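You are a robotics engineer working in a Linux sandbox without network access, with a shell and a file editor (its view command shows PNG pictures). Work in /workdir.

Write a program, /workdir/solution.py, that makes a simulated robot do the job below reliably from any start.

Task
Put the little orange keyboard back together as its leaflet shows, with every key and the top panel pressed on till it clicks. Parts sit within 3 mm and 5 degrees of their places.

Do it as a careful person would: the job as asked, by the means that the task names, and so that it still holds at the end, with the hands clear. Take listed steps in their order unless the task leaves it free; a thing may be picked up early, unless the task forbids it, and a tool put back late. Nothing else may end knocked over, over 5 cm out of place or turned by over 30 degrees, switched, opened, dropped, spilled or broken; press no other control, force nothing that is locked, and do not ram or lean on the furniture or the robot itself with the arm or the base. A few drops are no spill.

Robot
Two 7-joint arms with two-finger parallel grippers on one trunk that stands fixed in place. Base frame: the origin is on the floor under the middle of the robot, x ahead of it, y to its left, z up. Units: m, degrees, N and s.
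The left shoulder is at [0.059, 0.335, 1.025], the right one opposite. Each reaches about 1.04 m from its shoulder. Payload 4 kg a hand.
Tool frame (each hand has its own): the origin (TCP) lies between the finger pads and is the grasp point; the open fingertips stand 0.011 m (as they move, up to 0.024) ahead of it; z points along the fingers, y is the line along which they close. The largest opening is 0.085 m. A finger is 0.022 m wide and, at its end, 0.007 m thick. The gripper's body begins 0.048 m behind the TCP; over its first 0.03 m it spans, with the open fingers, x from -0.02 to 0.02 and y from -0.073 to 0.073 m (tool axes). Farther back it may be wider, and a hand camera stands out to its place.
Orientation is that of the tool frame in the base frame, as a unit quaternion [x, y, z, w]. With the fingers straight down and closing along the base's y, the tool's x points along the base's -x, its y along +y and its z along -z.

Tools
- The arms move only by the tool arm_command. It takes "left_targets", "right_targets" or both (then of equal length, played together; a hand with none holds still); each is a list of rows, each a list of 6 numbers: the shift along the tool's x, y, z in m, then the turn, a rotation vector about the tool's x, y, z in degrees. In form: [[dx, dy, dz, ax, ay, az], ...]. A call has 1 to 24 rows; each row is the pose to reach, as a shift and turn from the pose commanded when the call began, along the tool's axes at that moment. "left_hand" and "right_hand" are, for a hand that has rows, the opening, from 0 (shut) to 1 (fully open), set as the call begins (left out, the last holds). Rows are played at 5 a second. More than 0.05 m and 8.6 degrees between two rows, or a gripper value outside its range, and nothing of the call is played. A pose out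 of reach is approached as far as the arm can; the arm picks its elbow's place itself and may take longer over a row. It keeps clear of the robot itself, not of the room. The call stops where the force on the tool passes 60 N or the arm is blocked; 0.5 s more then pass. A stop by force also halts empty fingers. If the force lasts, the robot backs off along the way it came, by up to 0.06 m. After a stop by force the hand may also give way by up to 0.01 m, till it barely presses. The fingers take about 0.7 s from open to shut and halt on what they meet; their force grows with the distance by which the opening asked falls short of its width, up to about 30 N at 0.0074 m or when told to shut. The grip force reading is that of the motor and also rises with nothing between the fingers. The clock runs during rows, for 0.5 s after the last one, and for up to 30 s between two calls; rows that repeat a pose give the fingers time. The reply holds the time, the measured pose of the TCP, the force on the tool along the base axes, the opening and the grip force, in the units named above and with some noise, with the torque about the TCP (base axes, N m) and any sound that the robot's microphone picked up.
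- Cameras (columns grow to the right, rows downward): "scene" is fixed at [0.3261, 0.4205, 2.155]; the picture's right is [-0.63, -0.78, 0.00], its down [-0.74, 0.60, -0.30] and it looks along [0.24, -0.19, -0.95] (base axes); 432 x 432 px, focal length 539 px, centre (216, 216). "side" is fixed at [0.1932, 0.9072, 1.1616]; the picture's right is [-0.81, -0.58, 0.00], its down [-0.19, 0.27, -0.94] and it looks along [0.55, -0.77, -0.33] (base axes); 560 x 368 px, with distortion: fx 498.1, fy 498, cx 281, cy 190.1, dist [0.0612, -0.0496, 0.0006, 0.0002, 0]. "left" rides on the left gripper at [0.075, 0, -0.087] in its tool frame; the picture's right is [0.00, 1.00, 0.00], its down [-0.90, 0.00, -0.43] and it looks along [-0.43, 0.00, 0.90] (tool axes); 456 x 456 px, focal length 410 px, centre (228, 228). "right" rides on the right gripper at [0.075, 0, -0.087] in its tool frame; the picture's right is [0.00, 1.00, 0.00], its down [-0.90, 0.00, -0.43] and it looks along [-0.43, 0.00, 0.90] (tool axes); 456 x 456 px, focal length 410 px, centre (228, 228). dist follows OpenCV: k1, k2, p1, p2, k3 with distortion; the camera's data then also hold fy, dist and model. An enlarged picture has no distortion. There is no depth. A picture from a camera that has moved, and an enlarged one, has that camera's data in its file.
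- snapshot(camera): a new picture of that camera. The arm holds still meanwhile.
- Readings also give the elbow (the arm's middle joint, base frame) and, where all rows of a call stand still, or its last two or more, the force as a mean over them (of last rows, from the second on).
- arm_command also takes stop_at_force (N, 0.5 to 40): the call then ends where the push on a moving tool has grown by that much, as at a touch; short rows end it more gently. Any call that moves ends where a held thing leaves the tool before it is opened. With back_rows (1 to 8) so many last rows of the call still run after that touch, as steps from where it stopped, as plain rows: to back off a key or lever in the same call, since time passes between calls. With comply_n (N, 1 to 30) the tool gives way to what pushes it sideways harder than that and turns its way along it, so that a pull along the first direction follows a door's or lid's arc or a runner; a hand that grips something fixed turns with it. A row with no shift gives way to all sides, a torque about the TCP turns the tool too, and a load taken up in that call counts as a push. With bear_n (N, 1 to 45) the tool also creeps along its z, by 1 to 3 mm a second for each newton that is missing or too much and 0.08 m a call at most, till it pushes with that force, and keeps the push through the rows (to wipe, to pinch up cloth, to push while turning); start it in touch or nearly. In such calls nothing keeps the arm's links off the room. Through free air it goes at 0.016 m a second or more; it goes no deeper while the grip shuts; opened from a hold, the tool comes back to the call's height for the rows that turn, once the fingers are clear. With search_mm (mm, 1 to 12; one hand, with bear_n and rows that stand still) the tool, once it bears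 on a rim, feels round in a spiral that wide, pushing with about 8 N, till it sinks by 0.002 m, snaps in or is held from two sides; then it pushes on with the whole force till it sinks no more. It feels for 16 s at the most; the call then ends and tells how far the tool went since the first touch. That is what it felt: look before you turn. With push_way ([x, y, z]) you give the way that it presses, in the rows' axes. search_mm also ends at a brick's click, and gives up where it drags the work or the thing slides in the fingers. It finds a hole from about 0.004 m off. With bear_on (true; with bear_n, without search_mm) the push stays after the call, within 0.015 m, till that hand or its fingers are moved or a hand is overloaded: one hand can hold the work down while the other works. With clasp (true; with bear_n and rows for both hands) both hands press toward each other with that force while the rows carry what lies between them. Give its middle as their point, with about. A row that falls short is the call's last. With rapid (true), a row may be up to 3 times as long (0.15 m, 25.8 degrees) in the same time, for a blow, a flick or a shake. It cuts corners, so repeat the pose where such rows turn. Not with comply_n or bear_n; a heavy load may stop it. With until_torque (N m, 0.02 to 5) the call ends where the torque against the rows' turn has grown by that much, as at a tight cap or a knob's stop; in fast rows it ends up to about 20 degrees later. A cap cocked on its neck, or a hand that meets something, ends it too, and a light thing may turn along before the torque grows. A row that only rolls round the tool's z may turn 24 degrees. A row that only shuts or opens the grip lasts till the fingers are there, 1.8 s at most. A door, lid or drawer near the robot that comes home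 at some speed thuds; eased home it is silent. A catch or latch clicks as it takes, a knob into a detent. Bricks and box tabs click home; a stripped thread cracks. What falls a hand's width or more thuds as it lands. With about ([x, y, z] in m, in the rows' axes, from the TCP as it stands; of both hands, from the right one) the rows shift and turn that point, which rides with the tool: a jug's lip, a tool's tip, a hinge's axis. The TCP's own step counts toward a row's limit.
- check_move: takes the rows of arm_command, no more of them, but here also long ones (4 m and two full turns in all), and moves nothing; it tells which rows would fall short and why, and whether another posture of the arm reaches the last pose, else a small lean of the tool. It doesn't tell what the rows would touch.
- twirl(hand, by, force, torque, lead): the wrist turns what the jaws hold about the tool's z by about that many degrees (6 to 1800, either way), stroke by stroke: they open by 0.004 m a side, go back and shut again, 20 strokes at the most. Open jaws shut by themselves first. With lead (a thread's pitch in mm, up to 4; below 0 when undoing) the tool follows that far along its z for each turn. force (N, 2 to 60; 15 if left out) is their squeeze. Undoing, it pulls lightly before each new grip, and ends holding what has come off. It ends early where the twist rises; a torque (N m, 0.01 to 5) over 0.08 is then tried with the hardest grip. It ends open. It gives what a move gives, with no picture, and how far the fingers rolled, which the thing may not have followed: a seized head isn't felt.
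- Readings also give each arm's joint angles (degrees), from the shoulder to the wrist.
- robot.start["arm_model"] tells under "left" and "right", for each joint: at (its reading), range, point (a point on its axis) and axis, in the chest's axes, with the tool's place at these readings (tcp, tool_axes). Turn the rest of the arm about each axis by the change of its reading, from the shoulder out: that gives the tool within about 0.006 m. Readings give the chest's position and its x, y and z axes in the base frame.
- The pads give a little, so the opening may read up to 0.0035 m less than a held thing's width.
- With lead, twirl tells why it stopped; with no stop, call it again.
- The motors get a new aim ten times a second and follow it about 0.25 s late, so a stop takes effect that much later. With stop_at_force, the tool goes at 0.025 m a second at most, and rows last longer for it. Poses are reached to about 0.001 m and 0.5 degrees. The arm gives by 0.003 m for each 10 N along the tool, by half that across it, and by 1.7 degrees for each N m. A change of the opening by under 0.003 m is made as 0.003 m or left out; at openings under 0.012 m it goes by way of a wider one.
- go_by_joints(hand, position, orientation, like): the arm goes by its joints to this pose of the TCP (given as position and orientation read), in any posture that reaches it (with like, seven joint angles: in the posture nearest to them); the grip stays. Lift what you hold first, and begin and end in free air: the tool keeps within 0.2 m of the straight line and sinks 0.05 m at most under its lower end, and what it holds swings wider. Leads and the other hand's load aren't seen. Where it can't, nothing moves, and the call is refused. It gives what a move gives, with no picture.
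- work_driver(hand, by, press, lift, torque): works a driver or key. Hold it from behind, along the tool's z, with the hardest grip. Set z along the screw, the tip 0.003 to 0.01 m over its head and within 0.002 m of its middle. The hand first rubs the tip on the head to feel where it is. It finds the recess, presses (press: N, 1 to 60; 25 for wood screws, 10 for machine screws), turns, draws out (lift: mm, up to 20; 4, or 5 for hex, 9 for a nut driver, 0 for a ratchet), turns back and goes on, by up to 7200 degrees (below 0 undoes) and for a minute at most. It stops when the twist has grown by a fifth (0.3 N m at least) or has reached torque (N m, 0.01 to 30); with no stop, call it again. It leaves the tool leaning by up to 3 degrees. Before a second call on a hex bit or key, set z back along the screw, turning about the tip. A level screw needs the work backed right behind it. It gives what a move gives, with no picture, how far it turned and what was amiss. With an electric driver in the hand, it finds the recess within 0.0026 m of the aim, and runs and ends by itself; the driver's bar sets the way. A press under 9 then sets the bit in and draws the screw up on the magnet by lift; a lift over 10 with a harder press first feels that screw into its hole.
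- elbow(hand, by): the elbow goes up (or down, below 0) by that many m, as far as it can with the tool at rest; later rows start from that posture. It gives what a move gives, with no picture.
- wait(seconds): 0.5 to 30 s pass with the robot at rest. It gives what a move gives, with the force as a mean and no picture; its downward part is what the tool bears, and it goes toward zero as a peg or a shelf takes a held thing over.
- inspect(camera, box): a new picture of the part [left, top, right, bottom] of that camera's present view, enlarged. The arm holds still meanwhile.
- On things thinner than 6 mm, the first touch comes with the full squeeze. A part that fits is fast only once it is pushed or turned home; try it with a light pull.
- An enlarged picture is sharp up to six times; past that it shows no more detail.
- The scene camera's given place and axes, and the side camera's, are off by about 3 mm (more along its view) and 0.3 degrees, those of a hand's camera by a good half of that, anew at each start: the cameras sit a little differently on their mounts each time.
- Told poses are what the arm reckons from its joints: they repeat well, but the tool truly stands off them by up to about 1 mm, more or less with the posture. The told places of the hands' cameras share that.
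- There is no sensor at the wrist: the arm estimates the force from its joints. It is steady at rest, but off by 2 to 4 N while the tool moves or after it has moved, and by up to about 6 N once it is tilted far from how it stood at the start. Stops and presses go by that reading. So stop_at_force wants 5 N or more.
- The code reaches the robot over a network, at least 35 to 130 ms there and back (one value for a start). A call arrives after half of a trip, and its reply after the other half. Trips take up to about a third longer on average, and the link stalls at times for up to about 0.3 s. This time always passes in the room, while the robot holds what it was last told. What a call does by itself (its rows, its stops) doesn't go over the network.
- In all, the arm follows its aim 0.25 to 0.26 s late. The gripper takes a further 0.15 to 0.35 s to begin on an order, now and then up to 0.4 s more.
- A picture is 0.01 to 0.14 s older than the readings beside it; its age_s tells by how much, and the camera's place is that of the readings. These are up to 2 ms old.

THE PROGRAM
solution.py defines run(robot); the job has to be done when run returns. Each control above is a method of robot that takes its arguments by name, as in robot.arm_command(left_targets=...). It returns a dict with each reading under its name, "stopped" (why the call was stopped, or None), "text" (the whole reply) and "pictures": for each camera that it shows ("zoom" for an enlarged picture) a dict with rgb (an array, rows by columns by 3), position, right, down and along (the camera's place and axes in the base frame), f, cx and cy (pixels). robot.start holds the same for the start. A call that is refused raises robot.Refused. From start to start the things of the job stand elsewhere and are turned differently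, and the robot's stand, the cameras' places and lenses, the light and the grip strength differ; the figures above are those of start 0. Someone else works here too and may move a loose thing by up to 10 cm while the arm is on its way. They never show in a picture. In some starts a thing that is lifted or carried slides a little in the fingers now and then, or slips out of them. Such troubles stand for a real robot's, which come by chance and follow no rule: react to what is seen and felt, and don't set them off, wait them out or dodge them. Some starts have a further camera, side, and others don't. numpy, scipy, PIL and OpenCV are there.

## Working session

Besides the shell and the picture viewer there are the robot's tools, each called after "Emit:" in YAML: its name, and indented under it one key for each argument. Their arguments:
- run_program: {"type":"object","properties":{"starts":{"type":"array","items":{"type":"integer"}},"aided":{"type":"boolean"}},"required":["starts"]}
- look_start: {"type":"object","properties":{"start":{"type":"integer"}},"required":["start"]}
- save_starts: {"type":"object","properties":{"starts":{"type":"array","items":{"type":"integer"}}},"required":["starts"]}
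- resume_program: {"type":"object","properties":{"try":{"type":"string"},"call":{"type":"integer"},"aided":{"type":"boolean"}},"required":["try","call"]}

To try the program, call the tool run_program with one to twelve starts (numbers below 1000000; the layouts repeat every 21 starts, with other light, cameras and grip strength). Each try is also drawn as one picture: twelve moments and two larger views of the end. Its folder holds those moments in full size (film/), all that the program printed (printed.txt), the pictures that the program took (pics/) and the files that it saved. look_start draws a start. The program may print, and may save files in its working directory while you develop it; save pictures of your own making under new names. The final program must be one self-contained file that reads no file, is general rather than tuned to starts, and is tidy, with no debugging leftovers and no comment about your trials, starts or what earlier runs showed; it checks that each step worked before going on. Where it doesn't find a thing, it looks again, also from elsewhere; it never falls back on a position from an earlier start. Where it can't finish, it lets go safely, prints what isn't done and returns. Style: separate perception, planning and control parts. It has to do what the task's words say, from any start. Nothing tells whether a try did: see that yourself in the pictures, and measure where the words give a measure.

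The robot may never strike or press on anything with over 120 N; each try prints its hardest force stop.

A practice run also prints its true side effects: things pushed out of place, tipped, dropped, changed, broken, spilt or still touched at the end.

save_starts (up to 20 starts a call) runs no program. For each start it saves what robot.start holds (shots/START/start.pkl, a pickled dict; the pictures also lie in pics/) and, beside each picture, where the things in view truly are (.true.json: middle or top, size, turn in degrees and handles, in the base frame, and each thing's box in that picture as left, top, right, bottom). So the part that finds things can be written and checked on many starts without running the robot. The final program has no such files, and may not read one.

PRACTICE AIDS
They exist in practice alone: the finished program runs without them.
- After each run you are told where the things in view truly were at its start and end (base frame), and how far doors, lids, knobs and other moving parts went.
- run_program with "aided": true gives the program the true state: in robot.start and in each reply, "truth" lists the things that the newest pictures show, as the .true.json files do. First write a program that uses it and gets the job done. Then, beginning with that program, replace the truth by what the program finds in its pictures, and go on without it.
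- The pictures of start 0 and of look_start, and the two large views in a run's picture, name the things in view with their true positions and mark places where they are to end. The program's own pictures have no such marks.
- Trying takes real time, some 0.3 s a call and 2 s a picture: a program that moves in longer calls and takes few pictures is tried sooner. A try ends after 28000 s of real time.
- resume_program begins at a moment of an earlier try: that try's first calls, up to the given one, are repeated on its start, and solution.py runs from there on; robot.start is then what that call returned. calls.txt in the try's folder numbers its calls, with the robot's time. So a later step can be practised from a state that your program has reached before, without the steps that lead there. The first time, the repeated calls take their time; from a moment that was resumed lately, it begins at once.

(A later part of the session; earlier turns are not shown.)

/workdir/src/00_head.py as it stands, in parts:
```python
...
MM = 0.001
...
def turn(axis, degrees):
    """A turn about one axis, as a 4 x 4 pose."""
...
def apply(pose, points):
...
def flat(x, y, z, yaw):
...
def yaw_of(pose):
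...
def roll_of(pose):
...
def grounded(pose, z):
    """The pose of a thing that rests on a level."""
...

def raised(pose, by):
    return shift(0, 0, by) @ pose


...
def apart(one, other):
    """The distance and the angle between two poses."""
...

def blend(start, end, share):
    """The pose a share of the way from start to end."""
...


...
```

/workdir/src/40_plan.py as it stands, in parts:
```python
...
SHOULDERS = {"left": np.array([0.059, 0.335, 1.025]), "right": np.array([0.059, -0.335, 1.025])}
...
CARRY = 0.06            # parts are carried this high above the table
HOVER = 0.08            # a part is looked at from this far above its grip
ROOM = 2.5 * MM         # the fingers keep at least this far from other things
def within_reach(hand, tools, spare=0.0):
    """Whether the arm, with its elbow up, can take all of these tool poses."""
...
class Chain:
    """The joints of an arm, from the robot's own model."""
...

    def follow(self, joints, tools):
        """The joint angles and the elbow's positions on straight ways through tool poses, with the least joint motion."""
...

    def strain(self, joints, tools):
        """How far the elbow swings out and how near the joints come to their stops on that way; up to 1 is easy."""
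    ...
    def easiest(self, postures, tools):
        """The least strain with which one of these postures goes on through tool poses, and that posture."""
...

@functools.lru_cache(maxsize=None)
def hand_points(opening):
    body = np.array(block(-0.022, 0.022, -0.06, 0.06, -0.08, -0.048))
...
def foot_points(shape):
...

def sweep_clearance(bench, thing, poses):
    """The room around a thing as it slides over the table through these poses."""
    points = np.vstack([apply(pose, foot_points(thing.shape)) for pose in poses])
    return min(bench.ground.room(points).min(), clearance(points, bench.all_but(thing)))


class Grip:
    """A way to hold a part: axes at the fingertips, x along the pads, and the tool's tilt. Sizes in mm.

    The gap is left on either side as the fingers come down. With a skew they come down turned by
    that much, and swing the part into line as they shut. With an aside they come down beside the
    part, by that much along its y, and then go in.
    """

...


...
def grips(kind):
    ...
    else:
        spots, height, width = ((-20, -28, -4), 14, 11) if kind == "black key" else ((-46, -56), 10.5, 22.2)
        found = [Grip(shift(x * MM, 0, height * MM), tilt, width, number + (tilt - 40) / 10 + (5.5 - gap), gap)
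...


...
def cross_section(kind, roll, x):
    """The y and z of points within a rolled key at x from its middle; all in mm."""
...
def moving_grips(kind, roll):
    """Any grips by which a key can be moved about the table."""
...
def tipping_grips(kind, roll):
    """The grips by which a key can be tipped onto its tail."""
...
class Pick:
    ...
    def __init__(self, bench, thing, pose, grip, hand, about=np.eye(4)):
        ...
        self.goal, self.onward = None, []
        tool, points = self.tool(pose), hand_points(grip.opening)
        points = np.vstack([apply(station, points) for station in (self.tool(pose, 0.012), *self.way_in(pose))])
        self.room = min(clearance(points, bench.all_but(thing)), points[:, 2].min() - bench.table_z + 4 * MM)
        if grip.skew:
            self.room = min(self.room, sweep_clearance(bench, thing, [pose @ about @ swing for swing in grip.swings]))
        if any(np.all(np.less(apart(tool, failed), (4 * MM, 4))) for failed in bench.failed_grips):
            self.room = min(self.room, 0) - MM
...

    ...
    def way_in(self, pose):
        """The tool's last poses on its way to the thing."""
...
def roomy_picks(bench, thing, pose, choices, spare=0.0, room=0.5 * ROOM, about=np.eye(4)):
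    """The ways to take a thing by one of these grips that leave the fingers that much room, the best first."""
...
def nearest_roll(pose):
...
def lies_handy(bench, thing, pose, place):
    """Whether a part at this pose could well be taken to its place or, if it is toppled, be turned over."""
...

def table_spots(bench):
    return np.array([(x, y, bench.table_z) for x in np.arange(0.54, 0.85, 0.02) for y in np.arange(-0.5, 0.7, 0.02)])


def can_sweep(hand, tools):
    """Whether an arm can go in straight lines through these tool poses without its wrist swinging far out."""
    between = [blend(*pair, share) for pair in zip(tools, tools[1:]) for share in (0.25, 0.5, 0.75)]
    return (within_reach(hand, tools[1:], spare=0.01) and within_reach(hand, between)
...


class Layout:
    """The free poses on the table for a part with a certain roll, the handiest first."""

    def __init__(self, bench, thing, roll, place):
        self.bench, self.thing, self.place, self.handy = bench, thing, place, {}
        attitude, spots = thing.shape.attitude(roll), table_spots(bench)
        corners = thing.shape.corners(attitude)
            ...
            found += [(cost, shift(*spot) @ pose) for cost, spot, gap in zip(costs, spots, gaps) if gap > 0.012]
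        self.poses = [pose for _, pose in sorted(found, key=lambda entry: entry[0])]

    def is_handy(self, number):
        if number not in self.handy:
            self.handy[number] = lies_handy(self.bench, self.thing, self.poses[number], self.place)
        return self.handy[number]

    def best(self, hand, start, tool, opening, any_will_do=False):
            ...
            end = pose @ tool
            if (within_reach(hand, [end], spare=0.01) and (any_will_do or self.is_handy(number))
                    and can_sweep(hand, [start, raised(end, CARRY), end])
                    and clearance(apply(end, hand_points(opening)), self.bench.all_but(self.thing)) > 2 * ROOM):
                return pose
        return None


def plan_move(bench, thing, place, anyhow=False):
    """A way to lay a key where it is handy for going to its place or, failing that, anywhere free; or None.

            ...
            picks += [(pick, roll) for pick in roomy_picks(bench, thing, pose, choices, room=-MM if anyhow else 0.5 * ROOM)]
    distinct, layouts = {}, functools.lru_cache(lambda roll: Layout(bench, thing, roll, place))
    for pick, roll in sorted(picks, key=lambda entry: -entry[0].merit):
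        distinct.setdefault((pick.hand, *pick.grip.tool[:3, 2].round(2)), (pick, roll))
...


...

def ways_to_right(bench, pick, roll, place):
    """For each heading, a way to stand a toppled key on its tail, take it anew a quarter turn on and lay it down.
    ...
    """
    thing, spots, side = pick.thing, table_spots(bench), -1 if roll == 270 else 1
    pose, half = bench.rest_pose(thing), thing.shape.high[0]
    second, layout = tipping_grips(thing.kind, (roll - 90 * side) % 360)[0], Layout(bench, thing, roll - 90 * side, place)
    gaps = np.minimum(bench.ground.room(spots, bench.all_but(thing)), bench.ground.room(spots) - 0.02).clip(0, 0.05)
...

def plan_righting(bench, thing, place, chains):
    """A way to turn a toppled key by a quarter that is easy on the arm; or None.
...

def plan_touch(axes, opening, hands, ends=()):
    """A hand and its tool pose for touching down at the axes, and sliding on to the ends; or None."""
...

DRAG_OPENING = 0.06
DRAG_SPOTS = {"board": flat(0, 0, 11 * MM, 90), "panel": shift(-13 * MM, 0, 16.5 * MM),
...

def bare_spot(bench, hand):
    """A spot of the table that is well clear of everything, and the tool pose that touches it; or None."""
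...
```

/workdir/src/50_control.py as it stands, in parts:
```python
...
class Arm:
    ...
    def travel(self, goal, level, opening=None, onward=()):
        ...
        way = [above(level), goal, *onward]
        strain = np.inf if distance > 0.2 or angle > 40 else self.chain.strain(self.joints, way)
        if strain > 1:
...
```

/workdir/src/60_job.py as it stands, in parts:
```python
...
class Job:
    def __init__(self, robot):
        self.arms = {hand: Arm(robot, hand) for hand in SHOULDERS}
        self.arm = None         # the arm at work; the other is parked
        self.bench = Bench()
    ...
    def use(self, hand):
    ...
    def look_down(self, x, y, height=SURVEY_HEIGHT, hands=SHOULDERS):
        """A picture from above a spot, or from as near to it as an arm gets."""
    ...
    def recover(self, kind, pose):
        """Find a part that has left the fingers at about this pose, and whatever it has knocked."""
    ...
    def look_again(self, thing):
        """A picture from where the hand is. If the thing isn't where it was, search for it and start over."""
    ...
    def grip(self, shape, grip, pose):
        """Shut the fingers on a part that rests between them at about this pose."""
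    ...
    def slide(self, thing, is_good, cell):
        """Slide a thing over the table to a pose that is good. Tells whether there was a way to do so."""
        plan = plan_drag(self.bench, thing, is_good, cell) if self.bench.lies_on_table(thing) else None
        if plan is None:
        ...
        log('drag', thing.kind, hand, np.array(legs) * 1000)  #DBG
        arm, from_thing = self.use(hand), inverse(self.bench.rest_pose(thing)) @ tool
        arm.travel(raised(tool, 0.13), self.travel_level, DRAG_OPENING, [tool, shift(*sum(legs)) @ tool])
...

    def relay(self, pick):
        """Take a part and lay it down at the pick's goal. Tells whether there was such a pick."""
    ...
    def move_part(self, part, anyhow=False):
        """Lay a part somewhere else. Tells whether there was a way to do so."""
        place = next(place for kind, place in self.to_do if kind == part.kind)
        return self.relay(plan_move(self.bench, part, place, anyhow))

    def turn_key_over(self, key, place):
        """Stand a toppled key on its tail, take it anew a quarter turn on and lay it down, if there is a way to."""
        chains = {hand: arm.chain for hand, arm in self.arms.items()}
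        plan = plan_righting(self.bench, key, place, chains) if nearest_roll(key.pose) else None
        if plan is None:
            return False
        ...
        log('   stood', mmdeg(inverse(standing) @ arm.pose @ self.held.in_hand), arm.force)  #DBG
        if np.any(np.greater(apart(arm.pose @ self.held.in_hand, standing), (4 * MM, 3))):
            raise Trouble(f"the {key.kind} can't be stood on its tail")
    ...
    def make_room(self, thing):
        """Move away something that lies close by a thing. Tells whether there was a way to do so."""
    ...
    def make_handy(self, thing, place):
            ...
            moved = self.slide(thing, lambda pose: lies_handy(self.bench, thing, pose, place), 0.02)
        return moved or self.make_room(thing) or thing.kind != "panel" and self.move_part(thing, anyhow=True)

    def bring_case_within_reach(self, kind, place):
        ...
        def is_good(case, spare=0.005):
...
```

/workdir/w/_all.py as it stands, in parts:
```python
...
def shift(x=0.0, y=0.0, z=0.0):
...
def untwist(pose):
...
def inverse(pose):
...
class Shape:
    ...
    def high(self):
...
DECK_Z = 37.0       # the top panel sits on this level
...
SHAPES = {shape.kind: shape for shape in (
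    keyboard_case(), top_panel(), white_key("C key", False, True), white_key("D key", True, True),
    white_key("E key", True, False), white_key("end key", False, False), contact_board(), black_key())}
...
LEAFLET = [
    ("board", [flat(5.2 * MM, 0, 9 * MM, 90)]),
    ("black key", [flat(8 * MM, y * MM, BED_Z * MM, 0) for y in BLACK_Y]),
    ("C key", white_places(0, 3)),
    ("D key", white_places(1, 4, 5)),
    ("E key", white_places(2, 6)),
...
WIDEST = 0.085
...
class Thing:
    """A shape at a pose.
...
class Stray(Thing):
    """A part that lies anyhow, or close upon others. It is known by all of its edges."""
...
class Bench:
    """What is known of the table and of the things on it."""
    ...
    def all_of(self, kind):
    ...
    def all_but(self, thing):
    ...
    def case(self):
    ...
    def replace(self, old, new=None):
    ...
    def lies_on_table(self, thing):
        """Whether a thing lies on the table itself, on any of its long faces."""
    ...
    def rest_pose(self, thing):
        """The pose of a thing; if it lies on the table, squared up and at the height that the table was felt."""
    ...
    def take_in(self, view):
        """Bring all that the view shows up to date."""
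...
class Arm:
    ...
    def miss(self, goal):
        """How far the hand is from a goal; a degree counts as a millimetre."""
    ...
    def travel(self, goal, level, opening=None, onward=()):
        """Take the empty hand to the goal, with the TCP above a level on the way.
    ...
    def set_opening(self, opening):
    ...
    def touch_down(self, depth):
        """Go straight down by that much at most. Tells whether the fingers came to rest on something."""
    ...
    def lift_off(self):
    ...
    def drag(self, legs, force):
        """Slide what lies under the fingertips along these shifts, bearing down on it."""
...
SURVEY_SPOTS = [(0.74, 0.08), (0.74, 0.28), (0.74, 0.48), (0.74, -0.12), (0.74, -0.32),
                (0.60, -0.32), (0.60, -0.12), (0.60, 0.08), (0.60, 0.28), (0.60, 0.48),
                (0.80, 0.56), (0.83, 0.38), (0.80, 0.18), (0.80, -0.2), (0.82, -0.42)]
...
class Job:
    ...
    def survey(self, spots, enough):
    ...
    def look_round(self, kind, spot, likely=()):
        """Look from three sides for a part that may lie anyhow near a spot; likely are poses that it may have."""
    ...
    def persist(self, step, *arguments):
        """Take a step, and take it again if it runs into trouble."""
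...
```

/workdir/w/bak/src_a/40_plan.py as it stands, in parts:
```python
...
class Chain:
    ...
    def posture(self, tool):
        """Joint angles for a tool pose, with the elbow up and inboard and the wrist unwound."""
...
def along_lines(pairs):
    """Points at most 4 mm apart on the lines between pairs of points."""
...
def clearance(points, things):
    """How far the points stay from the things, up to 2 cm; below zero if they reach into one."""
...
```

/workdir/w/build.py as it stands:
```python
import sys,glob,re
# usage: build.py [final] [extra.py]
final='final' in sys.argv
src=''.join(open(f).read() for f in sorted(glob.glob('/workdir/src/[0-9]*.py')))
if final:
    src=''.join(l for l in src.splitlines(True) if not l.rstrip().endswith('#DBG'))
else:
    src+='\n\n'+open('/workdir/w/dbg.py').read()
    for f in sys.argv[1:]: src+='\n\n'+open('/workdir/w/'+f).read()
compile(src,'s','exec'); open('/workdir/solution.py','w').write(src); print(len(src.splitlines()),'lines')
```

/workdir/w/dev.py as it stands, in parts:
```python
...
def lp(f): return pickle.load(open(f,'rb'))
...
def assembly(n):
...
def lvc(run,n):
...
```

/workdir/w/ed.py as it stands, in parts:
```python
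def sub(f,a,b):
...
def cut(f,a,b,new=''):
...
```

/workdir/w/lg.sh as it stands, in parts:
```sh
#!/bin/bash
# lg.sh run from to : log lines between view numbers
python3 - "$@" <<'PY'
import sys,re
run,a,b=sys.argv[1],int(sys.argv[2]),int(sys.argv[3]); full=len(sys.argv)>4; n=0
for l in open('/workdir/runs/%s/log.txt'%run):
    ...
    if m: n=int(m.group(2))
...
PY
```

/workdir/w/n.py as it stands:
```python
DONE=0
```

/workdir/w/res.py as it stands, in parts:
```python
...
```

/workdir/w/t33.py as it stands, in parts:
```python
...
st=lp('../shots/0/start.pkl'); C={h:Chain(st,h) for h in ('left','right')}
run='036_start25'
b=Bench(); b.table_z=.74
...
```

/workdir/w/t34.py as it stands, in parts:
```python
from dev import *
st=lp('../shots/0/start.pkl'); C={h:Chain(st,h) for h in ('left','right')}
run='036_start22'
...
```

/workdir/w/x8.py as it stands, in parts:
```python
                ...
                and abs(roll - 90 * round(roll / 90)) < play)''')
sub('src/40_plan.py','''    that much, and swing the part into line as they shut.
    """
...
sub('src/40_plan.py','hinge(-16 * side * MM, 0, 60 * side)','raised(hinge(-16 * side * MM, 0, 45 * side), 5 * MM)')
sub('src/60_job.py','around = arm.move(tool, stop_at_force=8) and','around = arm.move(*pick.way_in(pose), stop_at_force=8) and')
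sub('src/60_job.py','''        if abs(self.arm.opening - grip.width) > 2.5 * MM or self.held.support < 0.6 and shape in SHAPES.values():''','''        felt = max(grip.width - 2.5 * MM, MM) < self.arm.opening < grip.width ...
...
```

```bash
cd /workdir; cat w/ed.py; python3 - <<'E'
import sys; sys.path.insert(0,'w')
from ed import *
P='src/40_plan.py'; J='src/60_job.py'; H='src/00_head.py'
sub(H,'''def blend(start, end, share):''','''def close(one, other, distance, angle):
    return bool(np.all(np.less(apart(one, other), (distance, angle))))


def blend(start, end, share):''')
sub(P,'''np.all(np.less(apart(tool, failed), (4 * MM, 4)))''','''close(self.tool(pose), failed, 4 * MM, 4)''')
sub(P,'''        tool, points = self.tool(pose), hand_points(grip.opening)
        points = np.vstack([apply(station, points) for station in (self.tool(pose, 0.012), *self.way_in(pose))])
''','''        points = np.vstack([apply(tool, hand_points(grip.opening)) for tool in (self.tool(pose, 0.012), *self.way_in(pose))])
''')
sub(J,'''np.any(np.greater(apart(arm.pose @ self.held.in_hand, standing), (4 * MM, 3)))''','''not close(arm.pose @ self.held.in_hand, standing, 4 * MM, 3)''')
sub(P,'''    """The free poses on the table for a part with a certain roll, the handiest first."""

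    def __init__(self, bench, thing, roll, place):
        self.bench, self.thing, self.place, self.handy = bench, thing, place, {}
''','''    """The other free poses on the table for a part with a certain roll, the handiest first.

    With the arms' chains given, a toppled key counts as handy only where righting it is easy on an arm.
    """

    def __init__(self, bench, thing, roll, place, chains=None):
        self.bench, self.thing, self.place, self.chains = bench, thing, place, chains
        self.handy, self.awkward = {}, []
''')
sub(P,'''        self.poses = [pose for _, pose in sorted(found, key=lambda entry: entry[0])]

    def is_handy(self, number):
        if number not in self.handy:
            self.handy[number] = lies_handy(self.bench, self.thing, self.poses[number], self.place)
        return self.handy[number]
''','''        self.poses = [pose for _, pose in sorted(found, key=lambda entry: entry[0]) if not close(pose, thing.pose, 0.04, 20)]

    def can_be_righted(self, pose):
        if not any(close(pose, other, 0.07, 20) for other in self.awkward):
            if plan_righting(self.bench, self.thing, pose, self.place, self.chains, most_strain=1.3):
                return True
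            self.awkward.append(pose)
        return False

    def is_handy(self, number):
        pose = self.poses[number]
        if number not in self.handy:
            toppled = self.chains and self.thing.shape.is_key and nearest_roll(pose)
            self.handy[number] = (lies_handy(self.bench, self.thing, pose, self.place)
                                  and (not toppled or self.can_be_righted(pose)))
        return self.handy[number]
''')
sub(P,'''            if (within_reach(hand, [end], spare=0.01) and (any_will_do or self.is_handy(number))
                    and can_sweep(hand, [start, raised(end, CARRY), end])
                    and clearance(apply(end, hand_points(opening)), self.bench.all_but(self.thing)) > 2 * ROOM):
''','''            if ((any_will_do or self.handy.get(number, True)) and can_sweep(hand, [start, raised(end, CARRY), end])
                    and clearance(apply(end, hand_points(opening)), self.bench.all_but(self.thing)) > 2 * ROOM
                    and (any_will_do or self.is_handy(number))):
''')
sub(P,'''    between = [blend(*pair, share) for pair in zip(tools, tools[1:]) for share in (0.25, 0.5, 0.75)]''','''    between = (blend(*pair, share) for pair in zip(tools, tools[1:]) for share in (0.25, 0.5, 0.75))''')
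sub(P,'''def plan_move(bench, thing, place, anyhow=False):''','''def plan_move(bench, thing, place, chains, anyhow=False):''')
sub(P,'''Layout(bench, thing, roll, place))
    for pick, roll''','''Layout(bench, thing, roll, place, chains))
    for pick, roll''')
sub(P,'''def ways_to_right(bench, pick, roll, place):''','''def ways_to_right(bench, pick, pose, place):''')
sub(P,'''    thing, spots, side = pick.thing, table_spots(bench), -1 if roll == 270 else 1
    pose, half = bench.rest_pose(thing), thing.shape.high[0]
''','''    thing, spots, roll = pick.thing, table_spots(bench), nearest_roll(pose)
    half, side = thing.shape.high[0], -1 if roll == 270 else 1
''')
cut(P,'def plan_righting(','def plan_touch(','''def plan_righting(bench, thing, pose, place, chains, most_strain=1.6):
    """A way to turn a key that lies toppled at the pose by a quarter, and that is easy on the arm; or None.

    Gives the pick, whose goal is the standing pose, the second grip and the pose to lay it in.
    """
    for pick in roomy_picks(bench, thing, pose, tipping_grips(thing.kind, nearest_roll(pose)))[:1]:
        chain, tool = chains[pick.hand], pick.tool(pose)
        postures = chain.postures(pick.tool(pose, HOVER))
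        for pick.goal, second, laid, pick.onward in ways_to_right(bench, pick, pose, place):
            if chain.easiest(postures, [tool, *pick.onward])[0] < most_strain:
                return pick, second, laid
    return None


''')
sub(J,'''        self.arm = None         # the arm''','''        self.chains = {hand: arm.chain for hand, arm in self.arms.items()}
        self.arm = None         # the arm''')
sub(J,'''plan_move(self.bench, part, place, anyhow)''','''plan_move(self.bench, part, place, self.chains, anyhow)''')
sub(J,'''        chains = {hand: arm.chain for hand, arm in self.arms.items()}
        plan = plan_righting(self.bench, key, place, chains) if nearest_roll(key.pose) else None
''','''        pose = self.bench.rest_pose(key)
        plan = plan_righting(self.bench, key, pose, place, self.chains) if nearest_roll(pose) else None
''')
E
cd w; cat > t32.py <<'E'
from dev import *
st=lp('../shots/0/start.pkl'); C={h:Chain(st,h) for h in ('left','right')}
run='036_start25'
b=Bench(); b.table_z=.74
for n in (1,2,3,4,5,6): b.take_in(lvc(run,n))
for t in b.all_of('board')+b.all_of('black key'): b.replace(t)
b.assembly=assembly(5); b.case.shape=b.assembly
place=dict(LEAFLET)['black key'][-1]
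for x,y,r in ((.68,.553,90),(.84,.5,270),(.62,-.3,270)):
    s=Stray(SHAPES['black key'].all_round,flat(x,y,.7455,0)@turn('x',r)); b.things.append(s)
    t0=time.time(); m=plan_move(b,s,place,C)
    print(m and (m.hand,round(m.room*1000,1),m.goal[:3,3],round(yaw_of(m.goal)),round(roll_of(m.goal))),time.time()-t0)
    b.things.pop()
E
OMP_NUM_THREADS=1 python3 t32.py
```

```text
def sub(f,a,b):
    f='/workdir/'+f; s=open(f).read(); assert s.count(a)==1,(f,a,s.count(a)); open(f,'w').write(s.replace(a,b))
def cut(f,a,b,new=''):
    "replace from a up to (not including) b"
    f='/workdir/'+f; s=open(f).read(); assert s.count(a)==1,(f,a,s.count(a)); i=s.index(a); j=len(s) if b is None else s.index(b,i+1); open(f,'w').write(s[:i]+new+s[j:])
('left', np.float64(6.9), array([0.59, 0.38, 0.75]), -90, 90) 249.45725440979004
('left', np.float64(6.9), array([0.85, 0.51, 0.75]), 30, -90) 21.020692110061646
('right', np.float64(6.9), array([ 0.66, -0.31,  0.75]), 0, -90) 1.256944179534912
```

```bash
cd /workdir; python3 - <<'E'
import sys; sys.path.insert(0,'w')
from ed import *
P='src/40_plan.py'; J='src/60_job.py'; C='src/50_control.py'
cut(P,'    def follow(self, joints, tools):','@functools.lru_cache(maxsize=None)\ndef hand_points','''    def strains(self, joints, tools):
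        """How far the elbow swings out or how near a joint comes to its stop, step by step; up to 1 is easy.

        The tool goes in straight lines through the poses, with the least motion of the joints.
        """
        for start, goal in zip([self.place(joints)[0], *tools], tools):
            distance, angle = apart(start, goal)
            for share in np.linspace(0, 1, int(max(distance / 0.008, angle / 2)) + 2)[1:]:
                pose, elbow, twists = self.place(joints)
                error = untwist(inverse(pose) @ blend(start, goal, share))
                joints = joints + np.degrees(twists.T @ np.linalg.solve(twists @ twists.T + 1e-5 * np.eye(6), error))
                free = np.minimum(joints - self.limits[0], self.limits[1] - joints)
                yield max((self.side * elbow[1] - self.ELBOW_OUT) / 0.05, *(2 - free[4:] / (25, 6, 25)), 0.5)

    def easiest(self, postures, tools):
        """The least strain with which one of these postures goes on through tool poses, and that posture."""
        return min(((max(self.strains(joints, tools)), joints) for joints in postures), default=(np.inf, None),
                   key=lambda entry: entry[0] + np.abs(entry[1][2::2]) @ (0.006, 0.001, 0.001))

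    def manages(self, postures, tools, most_strain):
        return any(all(strain < most_strain for strain in self.strains(joints, tools)) for joints in postures)


''')
sub(P,'''chain.easiest(postures, [tool, *pick.onward])[0] < most_strain''','''chain.manages(postures, [tool, *pick.onward], most_strain)''')
sub(C,'''self.chain.strain(self.joints, way)''','''max(self.chain.strains(self.joints, way))''')

sub(P,'''    """The room around a thing as it slides over the table through these poses."""
    points = np.vstack([apply(pose, foot_points(thing.shape)) for pose in poses])
''','''    """The room around a thing as it slides through these poses."""
    outline = thing.shape.points if thing.shape.is_key else foot_points(thing.shape)
    points = np.vstack([apply(pose, outline) for pose in poses])
''')
cut(P,'DRAG_OPENING = 0.06','def bare_spot(','''def drag_hold(thing, pose):
    """How a thing is slid: the axes at which the fingertips bear on it, their opening and their force."""
    if thing.shape.is_key:
        middle = apply(pose, (thing.shape.low + thing.shape.high) / 2)
        top = middle[2] + cross_section(thing.kind, round(roll_of(pose)), 0)[:, 1].max() * MM
        return flat(*middle[:2], top, yaw_of(pose)), 0.0, 9
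    spot, force = {"board": (flat(0, 0, 11 * MM, 90), 14), "panel": (shift(-13 * MM, 0, 16.5 * MM), 20),
                   "case": (shift(76 * MM, 0, DECK_Z * MM), 33)}[thing.kind]
    return pose @ spot, 0.06, force


def plan_drag(bench, thing, is_good, cell):
    """The shortest clear way to slide a thing to a pose that is good, as a hand, its tool pose and shifts; or None."""
    pose, is_key = bench.rest_pose(thing), thing.shape.is_key
    if not is_key and (nearest_roll(pose) or not bench.lies_on_table(thing)):
        return None
    axes, opening, _ = drag_hold(thing, pose)
    if abs(yaw_of(axes)) > 90:
        axes = axes @ turn("z", 180)
    hands = sorted(SHOULDERS, key=lambda hand: np.linalg.norm(SHOULDERS[hand] - axes[:3, 3]))
    needed = min(2 * ROOM, sweep_clearance(bench, thing, [pose]) - MM)
    offsets = [np.array([x, y, 0]) * cell for x in range(-14, 4) for y in range(-12, 13) if x or y]
    for offset in sorted(offsets, key=np.linalg.norm):
        end = shift(*offset) @ pose
        if sweep_clearance(bench, thing, [end]) < (needed if is_key else 2 * ROOM) or not (is_key or is_good(end)):
            continue
        for legs in ([offset], [offset * (0, 1, 0), offset * (1, 0, 0)], [offset * (1, 0, 0), offset * (0, 1, 0)]):
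            corners = np.cumsum([np.zeros(3)] + legs, axis=0)
            poses = [shift(*point) @ pose for point in along_lines(zip(corners, corners[1:]))]
            touch = plan_touch(axes, opening, hands, [shift(*corner) @ axes for corner in corners])
            if touch and sweep_clearance(bench, thing, poses) > needed:
                if not is_key or is_good(end):
                    return (*touch, legs)
                break
    return None


''')
E
grep -n "grounded" src/*
```

```text
src/00_head.py:84:def grounded(pose, z):
```

```bash
cd /workdir; python3 - <<'E'
import sys; sys.path.insert(0,'w')
from ed import *
P='src/40_plan.py'; J='src/60_job.py'; H='src/00_head.py'
cut(H,'def grounded(','def raised(')
cut(P,'def plan_drag(','def bare_spot(','''def plan_drag(bench, thing, is_good, cell):
    """The shortest clear way to slide a thing to a pose that is good, as a hand, its tool pose and shifts; or None.

    A key may lie anyhow and anywhere; other things have to lie upright on the table.
    """
    def clear_way(legs):
        corners = np.cumsum([np.zeros(3), *legs], axis=0)
        touch = plan_touch(axes, opening, hands, [shift(*corner) @ axes for corner in corners])
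        steps = [shift(*point) for point in along_lines(zip(corners, corners[1:]))]
        if touch and sweep_clearance(bench, thing, [step @ pose for step in steps]) > on_the_way:
            fingers = np.vstack([apply(step @ touch[1], hand_points(opening)) for step in steps[::2]])
            return (*touch, legs) if clearance(fingers, bench.all_but(thing)) > 0 else None
        return None

    pose = bench.rest_pose(thing)
    if not thing.shape.is_key and (nearest_roll(pose) or not bench.lies_on_table(thing)):
        return None
    axes, opening, _ = drag_hold(thing, pose)
    axes = axes @ turn("z", 180 * (abs(yaw_of(axes)) > 90))
    hands = sorted(SHOULDERS, key=lambda hand: np.linalg.norm(SHOULDERS[hand] - axes[:3, 3]))
    on_the_way = min(2 * ROOM, sweep_clearance(bench, thing, [pose]) - 1.5 * MM)
    at_the_end = on_the_way if thing.shape.is_key else 2 * ROOM
    offsets = [np.array([x, y, 0]) * cell for x in range(-14, 4) for y in range(-12, 13) if x or y]
    for offset in sorted(offsets, key=np.linalg.norm):
        end, ahead, aside = shift(*offset) @ pose, offset * (1, 0, 0), offset * (0, 1, 0)
        if sweep_clearance(bench, thing, [end]) > at_the_end:
            way = clear_way([offset]) or clear_way([aside, ahead]) or clear_way([ahead, aside])
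            if way and is_good(end):
                return way
    return None


''')
sub(J,'''plan_drag(self.bench, thing, is_good, cell) if self.bench.lies_on_table(thing) else None''','''plan_drag(self.bench, thing, is_good, cell)''')
cut(J,'''        arm, from_thing = self.use(hand)''','''    def relay(''','''        arm, pose = self.use(hand), self.bench.rest_pose(thing)
        _, opening, force = drag_hold(thing, pose)
        arm.travel(raised(tool, 0.13), self.travel_level, opening, [tool, shift(*sum(legs)) @ tool])
        thing = self.look_again(thing)
        tool = self.bench.rest_pose(thing) @ inverse(pose) @ tool
        arm.reach(raised(tool, 0.02))
        if arm.touch_down(0.03) and arm.miss(tool) < 4 * MM:
            start = arm.pose
            arm.drag(legs, force)
            thing.pose = shift(*(arm.pose - start)[:2, 3]) @ thing.pose
        arm.lift_off()
        if thing.shape.is_key:
            self.recover(thing.kind, thing.pose)
        else:
            self.bench.take_in(self.look_down(*thing.pose[:2, 3], 0.36))
        return True

''')
sub(J,'''        return moved or self.make_room(thing) or thing.kind != "panel" and self.move_part(thing, anyhow=True)
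''','''        return (moved or self.make_room(thing) or thing.kind != "panel" and self.move_part(thing, anyhow=True)
                or thing.shape.is_key and self.slide(thing, lambda pose: can_be_moved(self.bench, thing, pose), 7 * MM))
''')
sub(P,'''def table_spots(bench):''','''def can_be_moved(bench, key, pose):
    """Whether the fingers would have room around a key that lay at this pose."""
    return bool(roomy_picks(bench, key, pose, moving_grips(key.kind, nearest_roll(pose))[:200:3], room=ROOM))


def table_spots(bench):''')
E
cd w; cat > t34.py <<'E'
from dev import *
st=lp('../shots/0/start.pkl'); C={h:Chain(st,h) for h in ('left','right')}
z,op,done,T=lp('bench_036_start22_60.pkl'); b=Bench(); b.table_z=z; b.ground.open=op; b.assembly=assembly(done)
b.things=[Stray(SHAPES[k].all_round,p) if c=='Stray' else Thing(b.assembly if k=='case' else SHAPES[k],p) for c,k,p in T]
s=b.things[-1]
print(len(moving_grips('black key',270)),sweep_clearance(b,s,[s.pose]))
t0=time.time(); r=plan_drag(b,s,lambda p:can_be_moved(b,s,p),0.007); print(r,time.time()-t0)
E
OMP_NUM_THREADS=1 python3 t34.py; OMP_NUM_THREADS=1 python3 t5.py
```

```text
177 0.0011016976570865818
None 6.996349573135376
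0 16 case [0.67 0.09] 5 board [0.87 0.38] ('left', -30, -0.02, 8.1) keys [2.71 4.64 4.66] panel False ('right', [[-0.0, -20.0], [-100.0, -0.0]]) 0.6s
1 16 case [0.71 0.08] 1 board [0.83 0.37] ('left', -20, -0.038, 6.6) keys [2.03 5.08 5.11] CASE panel [[-24.0, 0.0]] panel False ('right', [[-60.0, 40.0]]) 0.5s
2 16 case [0.7  0.09] 3 board [0.86 0.37] ('left', -20, -0.02, 7.8) keys [4.09 5.19 5.37] CASE panel [[-16.0, 0.0]] panel False ('right', [[-120.0, 0.0]]) 0.6s
3 16 case [0.7 0.1] -2 board [0.84 0.32] ('left', -25, -0.02, 7.9) keys [5.83 6.26 6.4 ] panel False ('right', [[-100.0, 20.0]]) 0.4s
4 16 case [0.69 0.08] 3 board [0.85 0.33] ('left', 25, -0.02, 7.9) keys [1.69 7.93 8.03] panel False ('right', [[-120.0, 0.0]]) 0.7s
5 16 case [0.73 0.08] -1 board [0.86 0.25] ('left', 20, -0.02, 7.8) keys [2.03 2.03 2.03] CASE panel [[-24.0, 0.0]] panel False ('right', [[-100.0, 60.0]]) 0.9s
6 16 case [0.68 0.1 ] -7 board [0.83 0.37] ('left', -25, -0.02, 7.9) keys [4.9  5.34 5.64] panel False ('right', [[-100.0, 0.0]]) 0.4s
7 16 case [0.69 0.08] -2 board [0.83 0.32] ('left', -35, -0.02, 8.3) keys [3.75 5.11 5.11] panel False ('right', [[-100.0, 0.0]]) 0.5s
8 16 case [0.73 0.11] 1 board [0.89 0.38] ('left', 30, -0.02, 8.1) keys [2.03 2.03 5.51] CASE panel [[-48.0, 0.0]] panel False ('right', [[-120.0, 20.0]]) 1.1s
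9 16 case [0.69 0.1 ] 8 board [0.85 0.36] ('left', -10, -0.02, 7.6) keys [2.03 4.09 5.13] CASE panel [[-40.0, -8.0]] panel False ('right', [[-100.0, 20.0]]) 0.8s
10 16 case [0.69 0.09] -5 board [0.87 0.3 ] ('left', 10, -0.02, 7.6) keys [2.03 4.09 4.44] panel False ('right', [[-0.0, -120.0], [-100.0, -0.0]]) 0.9s
11 16 case [0.72 0.11] -3 board [0.86 0.32] ('left', 30, -0.02, 8.1) keys [2.03 6.75 7.17] CASE panel [[-16.0, 0.0]] panel False ('right', [[-140.0, 0.0]]) 0.8s
12 16 case [0.72 0.1 ] -5 board [0.88 0.35] ('left', -40, -0.02, 8.7) keys [2.03 4.35 5.95] panel False ('right', [[-80.0, 0.0]]) 0.4s
13 16 case [0.69 0.09] -6 board [0.85 0.24] ('left', 30, -0.02, 8.1) keys [-0.63  2.03  3.89] panel False ('right', [[-100.0, 0.0]]) 0.7s
14 16 case [0.7  0.08] 0 board [0.84 0.34] ('left', -15, -0.02, 7.7) keys [-2.22  4.09  4.72] panel False ('right', [[-100.0, 0.0]]) 0.6s
15 16 case [0.67 0.09] -11 board [0.84 0.31] ('left', 20, -0.02, 7.4) keys [-1000.       5.       5.02] panel False ('right', [[-100.0, 0.0]]) 0.4s
16 16 case [0.73 0.09] 4 board [0.93 0.35] ('left', -40, -0.02, 8.7) keys [ 2.03  2.03 11.41] CASE panel [[-48.0, -16.0]] panel False ('right', [[-100.0, 0.0]]) 0.8s
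17 16 case [0.67 0.09] 4 board [0.86 0.37] ('left', -25, -0.02, 7.9) keys [4.47 5.82 5.99] panel True ('right', [[-20.0, 0.0]]) 0.1s
18 16 case [0.69 0.1 ] -6 board [0.87 0.3 ] ('left', -40, -0.02, 8.7) keys [4.85 5.05 6.36] panel False ('right', [[-140.0, 0.0]]) 0.6s
19 16 case [0.73 0.09] -11 CASE board [[-8.0, 0.0]] board [0.83 0.37] ('left', -20, -0.02, 7.8) keys [-1000.       3.14     3.14] panel False ('right', [[-120.0, 0.0]]) 0.6s
```

```bash
cd /workdir/w; cat >> t34.py <<'E'
pose=b.rest_pose(s); axes,op,_=drag_hold(s,pose); print(axes[:3,3])
for x in range(-8,0):
    for y in (-2,-1,0):
        o=np.array([x,y,0])*.007; end=shift(*o)@pose
        t=plan_touch(axes,0,['left','right'],[shift(*o)@axes])
        steps=[shift(*p) for p in along_lines([(np.zeros(3),o)])]
        print(x,y,'%.1f %.1f'%(sweep_clearance(b,s,[end])*1000,sweep_clearance(b,s,[q@pose for q in steps])*1000),t and round(clearance(np.vstack([apply(q@t[1],hand_points(0.)) for q in steps]),b.all_but(s))*1000,1),can_be_moved(b,s,end))
E
OMP_NUM_THREADS=1 python3 t34.py
```

```text
177 0.0011016976570865818
None 7.501043081283569
[0.72 0.1  0.77]
-8 -2 -1.0 -1.1 4.5 True
-8 -1 0.8 -1.1 4.5 True
-8 0 -1.8 -1.8 3.5 True
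-7 -2 -1.0 -1.1 4.5 True
-7 -1 0.9 -0.8 4.5 True
-7 0 -0.8 -1.2 3.5 True
-6 -2 -0.9 -1.9 4.5 True
-6 -1 0.9 -0.9 4.5 True
-6 0 0.2 -1.2 3.6 False
-5 -2 0.1 -1.3 3.1 True
-5 -1 0.3 -1.2 4.5 True
-5 0 1.0 -1.2 3.8 False
-4 -2 0.1 -1.2 2.5 True
-4 -1 -0.8 -1.2 4.5 True
-4 0 1.0 -1.2 3.9 False
-3 -2 -1.5 -1.5 4.5 True
-3 -1 -1.9 -1.9 4.5 True
-3 0 -1.2 -1.2 4.1 False
-2 -2 1.0 -1.4 4.5 True
-2 -1 -1.0 -1.0 4.5 False
-2 0 1.0 1.0 4.2 False
-1 -2 -1.1 -1.2 4.5 True
-1 -1 -1.3 -1.3 4.5 False
-1 0 1.0 1.0 4.3 False
```

```bash
cd /workdir; python3 - <<'E'
import sys; sys.path.insert(0,'w')
from ed import *
P='src/40_plan.py'
cut(P,'def sweep_clearance(','class Grip:','''def sweep_clearance(bench, thing, poses):
    """The room around a thing as it slides through these poses. A key may be among the pegs of the case."""
    others, is_key = bench.all_but(thing), thing.shape.is_key
    points = np.vstack([apply(pose, thing.shape.points if is_key else foot_points(thing.shape)) for pose in poses])
    room = min(bench.ground.room(points).min(), clearance(points, others))
    if is_key:
        pegs = apply(bench.case.pose, bench.assembly.points)
        room = min(room, clearance(pegs, [Thing(thing.shape, pose) for pose in poses]))
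    return room


''')
sub(P,'''    on_the_way = min(2 * ROOM, sweep_clearance(bench, thing, [pose]) - 1.5 * MM)
    at_the_end = on_the_way if thing.shape.is_key else 2 * ROOM
''','''    at_the_end = -1.3 * MM if thing.shape.is_key else 2 * ROOM
    on_the_way = min(at_the_end, sweep_clearance(bench, thing, [pose]) - MM)
''')
sub(P,'''        if sweep_clearance(bench, thing, [end]) > at_the_end:''','''        if sweep_clearance(bench, thing, [end]) > at_the_end:''')
E
cd w; OMP_NUM_THREADS=1 python3 t34.py; grep -n "snapshot" ../runs/036_start22/calls.txt | sed -n 55,58p
```

```text
177 0.0011016976570865818
None 3.1594300270080566
[0.72 0.1  0.77]
-8 -2 -3.0 -3.5 4.5 True
-8 -1 -5.2 -5.3 4.5 True
-8 0 -4.3 -5.3 3.5 True
-7 -2 -4.2 -4.2 4.5 True
-7 -1 -5.2 -5.3 4.5 True
-7 0 -5.2 -5.3 3.5 True
-6 -2 -4.4 -4.5 4.5 True
-6 -1 -5.2 -5.3 4.5 True
-6 0 -5.3 -5.3 3.6 False
-5 -2 -4.5 -4.6 3.1 True
-5 -1 -4.5 -4.7 4.5 True
-5 0 -5.3 -5.3 3.8 False
-4 -2 -5.3 -5.3 2.5 True
-4 -1 -3.3 -3.6 4.5 True
-4 0 -5.3 -5.3 3.9 False
-3 -2 -5.3 -5.3 4.5 True
-3 -1 -1.9 -1.9 4.5 True
-3 0 -2.4 -2.4 4.1 False
-2 -2 -5.3 -5.3 4.5 True
-2 -1 -1.1 -1.1 4.5 False
-2 0 1.0 1.0 4.2 False
-1 -2 -5.3 -5.3 4.5 True
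-1 -1 -2.3 -2.3 4.5 False
-1 0 1.0 1.0 4.3 False
201:201 355.4 s snapshot
203:203 356.8 s snapshot
205:205 358.7 s snapshot
210:210 396.6 s snapshot
```

```bash
cd /workdir; python3 - <<'E'
import sys; sys.path.insert(0,'w')
from ed import *
P='src/40_plan.py'
cut(P,'''    offsets = [np.array([x, y, 0]) * cell''','''    return None


def bare_spot''','''    forward, left = turn("z", yaw_of(axes) * thing.shape.is_key)[:3, :2].T * cell
    for x, y in sorted(itertools.product(range(-14, 4), range(-12, 13)), key=np.linalg.norm)[1:]:
        ahead, aside = x * forward, y * left
        end = shift(*ahead + aside) @ pose
        if sweep_clearance(bench, thing, [end]) > at_the_end:
            way = clear_way([ahead + aside]) or clear_way([aside, ahead]) or clear_way([ahead, aside])
            if way and is_good(end):
                return way
''')
E
cd w; sed -i '/^pose=b.rest/,$d' t34.py; OMP_NUM_THREADS=1 python3 t34.py; sed -n 195,212p ../runs/036_start22/calls.txt
```

```text
177 0.0011016976570865818
None 3.8674275875091553
195 347.3 s arm_command
196 347.4 s snapshot
197 349.2 s arm_command
198 352.3 s arm_command
199 353.6 s arm_command
200 355.3 s arm_command
201 355.4 s snapshot
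202 356.7 s arm_command
203 356.8 s snapshot
204 358.6 s arm_command
205 358.7 s snapshot
206 392.0 s go_by_joints
207 392.8 s arm_command
208 395.8 s go_by_joints
209 396.6 s arm_command
210 396.6 s snapshot
211 398.0 s arm_command
212 398.1 s snapshot
```

```bash
cd /workdir/w; cat >> t34.py <<'E'
pose=b.rest_pose(s); axes,op,_=drag_hold(s,pose); print(axes[:3,3])
for x in np.arange(-5,0,.5):
    for y in (0,):
        o=turn('z',yaw_of(pose))[:3,:3]@np.array([x,y,0])*.007; end=shift(*o)@pose
        steps=[shift(*p) for p in along_lines([(np.zeros(3),o)])]
        ps=roomy_picks(b,s,end,moving_grips(s.kind,270),room=-1)
        print(x,y,'%.1f %.1f'%(sweep_clearance(b,s,[end])*1000,sweep_clearance(b,s,[q@pose for q in steps])*1000),can_be_moved(b,s,end),round(max(p.room for p in ps)*1000,1))
E
OMP_NUM_THREADS=1 python3 t34.py
```

```text
177 0.0011016976570865818
None 3.6773529052734375
[0.72 0.1  0.77]
-5.0 0 -5.3 -5.3 False 2.7
-4.5 0 -5.3 -5.3 True 3.4
-4.0 0 -5.3 -5.3 False 2.9
-3.5 0 -3.8 -3.8 True 2.7
-3.0 0 -2.7 -2.7 False 3.4
-2.5 0 0.6 0.6 False 3.0
-2.0 0 1.0 1.0 False 2.5
-1.5 0 1.0 1.0 False 0.7
-1.0 0 1.1 1.1 False -1.4
-0.5 0 1.1 1.1 False -2.9
```

```bash
cd /workdir; python3 - <<'E'
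import sys; sys.path.insert(0,'w')
from ed import *
sub('src/40_plan.py','''moving_grips(key.kind, nearest_roll(pose))[:200:3], room=ROOM))''','''moving_grips(key.kind, nearest_roll(pose)), room=0.7 * ROOM))''')
E
cd w; sed -i '/^pose=b.rest/,$d' t34.py; OMP_NUM_THREADS=1 python3 t34.py; cd ..; echo "DONE=3" > w/n.py; python3 w/build.py n.py res.py; cat w/e10.py
```

```text
177 0.0011016976570865818
('left', array([[ 0.85,  0.17,  0.49,  0.71],
       [ 0.15, -0.99,  0.09,  0.1 ],
       [ 0.5 ,  0.  , -0.87,  0.8 ],
       [ 0.  ,  0.  ,  0.  ,  1.  ]]), [array([-0.01, -0.  ,  0.  ])]) 4.436023950576782
2329 lines
# practice: stop once the board is in
_fit = Job.fit_part
def _fit1(self, kind, place):
    if kind != 'board': raise Lost('enough')
    return _fit(self, kind, place)
Job.fit_part = _fit1
_assemble = Job.assemble
def _asm(self):
    self.bench.table_z = 0.74
    for arm in self.arms.values(): arm.set_opening(WIDEST); self.persist(arm.park, self.travel_level)
    self.survey(SURVEY_SPOTS[:5], lambda: False)
    self.recover('board', flat(*SPOT, .78, 0))
    while self.to_do:
        self.persist(self.fit_part, *self.to_do[0]); self.to_do.pop(0)
Job.assemble = _asm
SPOT=(.84,.31)
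```

```bash
cd /workdir; cat > w/e12.py <<'E'
# practice: resume with strays at known spots, stop after UNTIL parts
def _asm(self):
    self.bench.table_z = 0.74
    for arm in self.arms.values(): arm.set_opening(WIDEST); self.persist(arm.park, self.travel_level)
    self.survey(SURVEY_SPOTS[:5], lambda: False)
    for kind, x, y in SPOTS: self.look_round(kind, np.array([x, y]))
    while len(self.to_do) > 15 - UNTIL:
        self.persist(self.fit_part, *self.to_do[0]); self.to_do.pop(0)
Job.assemble = _asm
E
cat > w/n.py <<'E'
DONE=3
UNTIL=6
SPOTS=[('black key',.718,.09),('black key',.845,.265)]
E
python3 w/build.py n.py res.py e12.py
```

```text
2342 lines
```

Emit:
resume_program:
  try: "036_start22"
  call: 205

```text
start 22: the program ran to its end; ended at 785 s after 236 calls; force stops 0; side effects: none; picture: runs/043_start22/film.png
truly, at the start (base frame, m): keyboard case middle [0.714, 0.081, 0.764], turned -89.0 degrees; contact board middle [0.834, 0.367, 0.745], turned -96.0 degrees; black key middle [0.735, 0.477, 0.753], turned -79.0 degrees; black key middle [0.616, 0.524, 0.753], turned -55.0 degrees; black key middle [0.647, -0.265, 0.753], turned -101.0 degrees; black key middle [0.692, -0.333, 0.753], turned -89.0 degrees; black key middle [0.588, -0.386, 0.753], turned -60.0 degrees; white key middle [0.729, -0.119, 0.748], turned -85.0 degrees; white key middle [0.665, 0.248, 0.748], turned -82.0 degrees; white key middle [0.716, 0.349, 0.748], turned -90.0 degrees; white key middle [0.648, 0.406, 0.748], turned -97.0 degrees; white key middle [0.727, -0.068, 0.748], turned -87.0 degrees; white key middle [0.707, -0.217, 0.748], turned -94.0 degrees; white key middle [0.669, -0.166, 0.748], turned -89.0 degrees; white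 key middle [0.715, 0.303, 0.748], turned -89.0 degrees; top panel middle [0.882, -0.204, 0.749], turned -70.0 degrees
truly, at the end (base frame, m): keyboard case middle [0.715, 0.082, 0.764], turned -89.0 degrees; contact board middle [0.72, 0.083, 0.753], turned 91.0 degrees; black key middle [0.722, 0.153, 0.773], turned -89.0 degrees; black key middle [0.722, 0.13, 0.773], turned -89.0 degrees; black key middle [0.723, 0.059, 0.773], turned -89.0 degrees; black key middle [0.723, 0.036, 0.773], turned -89.0 degrees; black key middle [0.723, 0.083, 0.773], turned -89.0 degrees; white key middle [0.729, -0.119, 0.748], turned -85.0 degrees; white key middle [0.665, 0.248, 0.748], turned -82.0 degrees; white key middle [0.716, 0.349, 0.748], turned -90.0 degrees; white key middle [0.648, 0.406, 0.748], turned -97.0 degrees; white key middle [0.727, -0.068, 0.748], turned -87.0 degrees; white key middle [0.707, -0.217, 0.748], turned -94.0 degrees; white key middle [0.669, -0.166, 0.748], turned -89.0 degrees; white key middle [0.715, 0.303, 0.748], turned -89.0 degrees; top panel middle [0.882, -0.204, 0.749], turned -70.0 degrees
15    !! moving black key [580.   -93.45 745.35] 0.000 -90.000
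29    !! righting black key [540.   246.55 786.3 ] [840. 400. 740.] 0.000 -0.000
45    !! righting black key [ 550.49 -229.51  786.3 ] [ 580. -100.  740.] 0.000 -0.000
```

```bash
cd /workdir; bash w/lg.sh 043_start22 5 18 | cut -c1-200; python3 w/el.py 043 041 042
```

```text
survey 5 0.740 -0.320 ['black key', 'black key', 'black key']
      posture right inf 0.500 [-5.61 17.58 -0.02 92.09  0.01 70.33  5.59]
      posture left inf 0.500 [ 25.95  39.65   0.4   76.76  15.92  41.53 -35.59]
round [6, 7, 8] black key [718.  90.] ['black key', 'black key', 'black key'] [('black key', ([719.31,  90.86, 765.47]), ([  9.76,   0.06, -91.35]))]
      posture left inf 0.500 [ 5.87 50.12  0.08 55.7   3.25 48.92 -7.42]
round [9, 10, 11] black key [845. 265.] [] [('black key', ([719.4 ,  90.64, 765.43]), ([ 10.11,   0.08, -91.22])), ('black key', ([846.67, 264.86, 746.19]), ([ 21.53,  -1.16, -91.15]))]
drag black key left [[-13.78  -2.46   0.  ]]
   again 12 black key ('black key', ([0., 0., 0., 0., 0., 0.]), (0.95))
      ! 484.100 None stopped in row 1 (left hand): the force on the tool changed by as much []
     drag [4.9 0.1 6.4] [703.99 101.13 770.59]
round [13, 14, 15] black key [706.4   88.74 765.43] [] [('black key', ([846.67, 264.86, 746.19]), ([ 21.53,  -1.16, -91.15])), ('black key', ([708.53,  87.89, 765.46]), ([  9.53,   0.02, -91.21]))]
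   !! moving black key [580.   -93.45 745.35] 0.000 -90.000
take black key [708.53  87.89 765.46] 9.527 left cost 2.310 skew 0 [-32.25   0.25  13.45] room -0.452
   again 16 black key ('black key', ([-0.03,  0.33, -0.01, -0.32, -0.35, -0.1 ]), (0.95))
   gripped 17 [ 0.55 -0.65 -0.3   0.    0.63 -0.03] 0.945
      posture left inf 0.500 [-5.62 17.58 -0.02 92.09  0.01 70.33  5.61]
      posture right inf 0.500 [ 33.78  25.61   0.57 102.79  25.49  32.56 -52.63]
041_start28 R 97.5 r [ 481 -370 1010] yaw 0 w 84.8 J [-6 18  0 92  0 70  5] E [ 19 -35 143] F [1 1 2] __init__ __init__ _run_module_as_main
            L 191.5 l [801 480 770] yaw 0 w 32.0 J [-20  60 -10  69   0  22  18] E [ 40  46 123] F [0 1 0] move_held set_down lay_down
      inboard -24.0 12.0 maxJ [ 37.  80.  48. 103. 100.  93. 108.]
042_start29 R 110.4 r [ 481 -370 1011] yaw 0 w 85.2 J [-5 18  1 92  0 70  6] E [ 19 -35 143] F [ 2  1 -1] __init__ __init__ _run_module_as_main
            L 285.9 l [537 614 929] yaw 0 w 85.2 J [-30  28  15 100 -39  40  70] E [ 23  43 140] F [ 0 -1  1] travel look_down look_round
      inboard -24.0 22.0 maxJ [ 32.  85.  68. 136. 158. 109.  95.]
043_start22 R 555.2 r [ 564 -400  808] yaw 30 w 22.3 J [-17  41  14 121  80 -42 -32] E [ 32 -42 134] F [ 3  1 -1] take persist
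            L 627.9 l [826 400 791] yaw 0 w 10.8 J [-20  62 -21  92  -2 -28  23] E [ 41  47 122] F [0 2 3] move_held set_down lay_down
      inboard 0.0 -5.0 maxJ [ 86.  75.  52. 129.  98. 118.  78.]
```

```bash
cd /workdir; cp -r src w/bak/src_i; python3 w/build.py; df -h . | tail -1
```

```text
2315 lines
/dev/vda        252G  4.0G   78G   5% /
```

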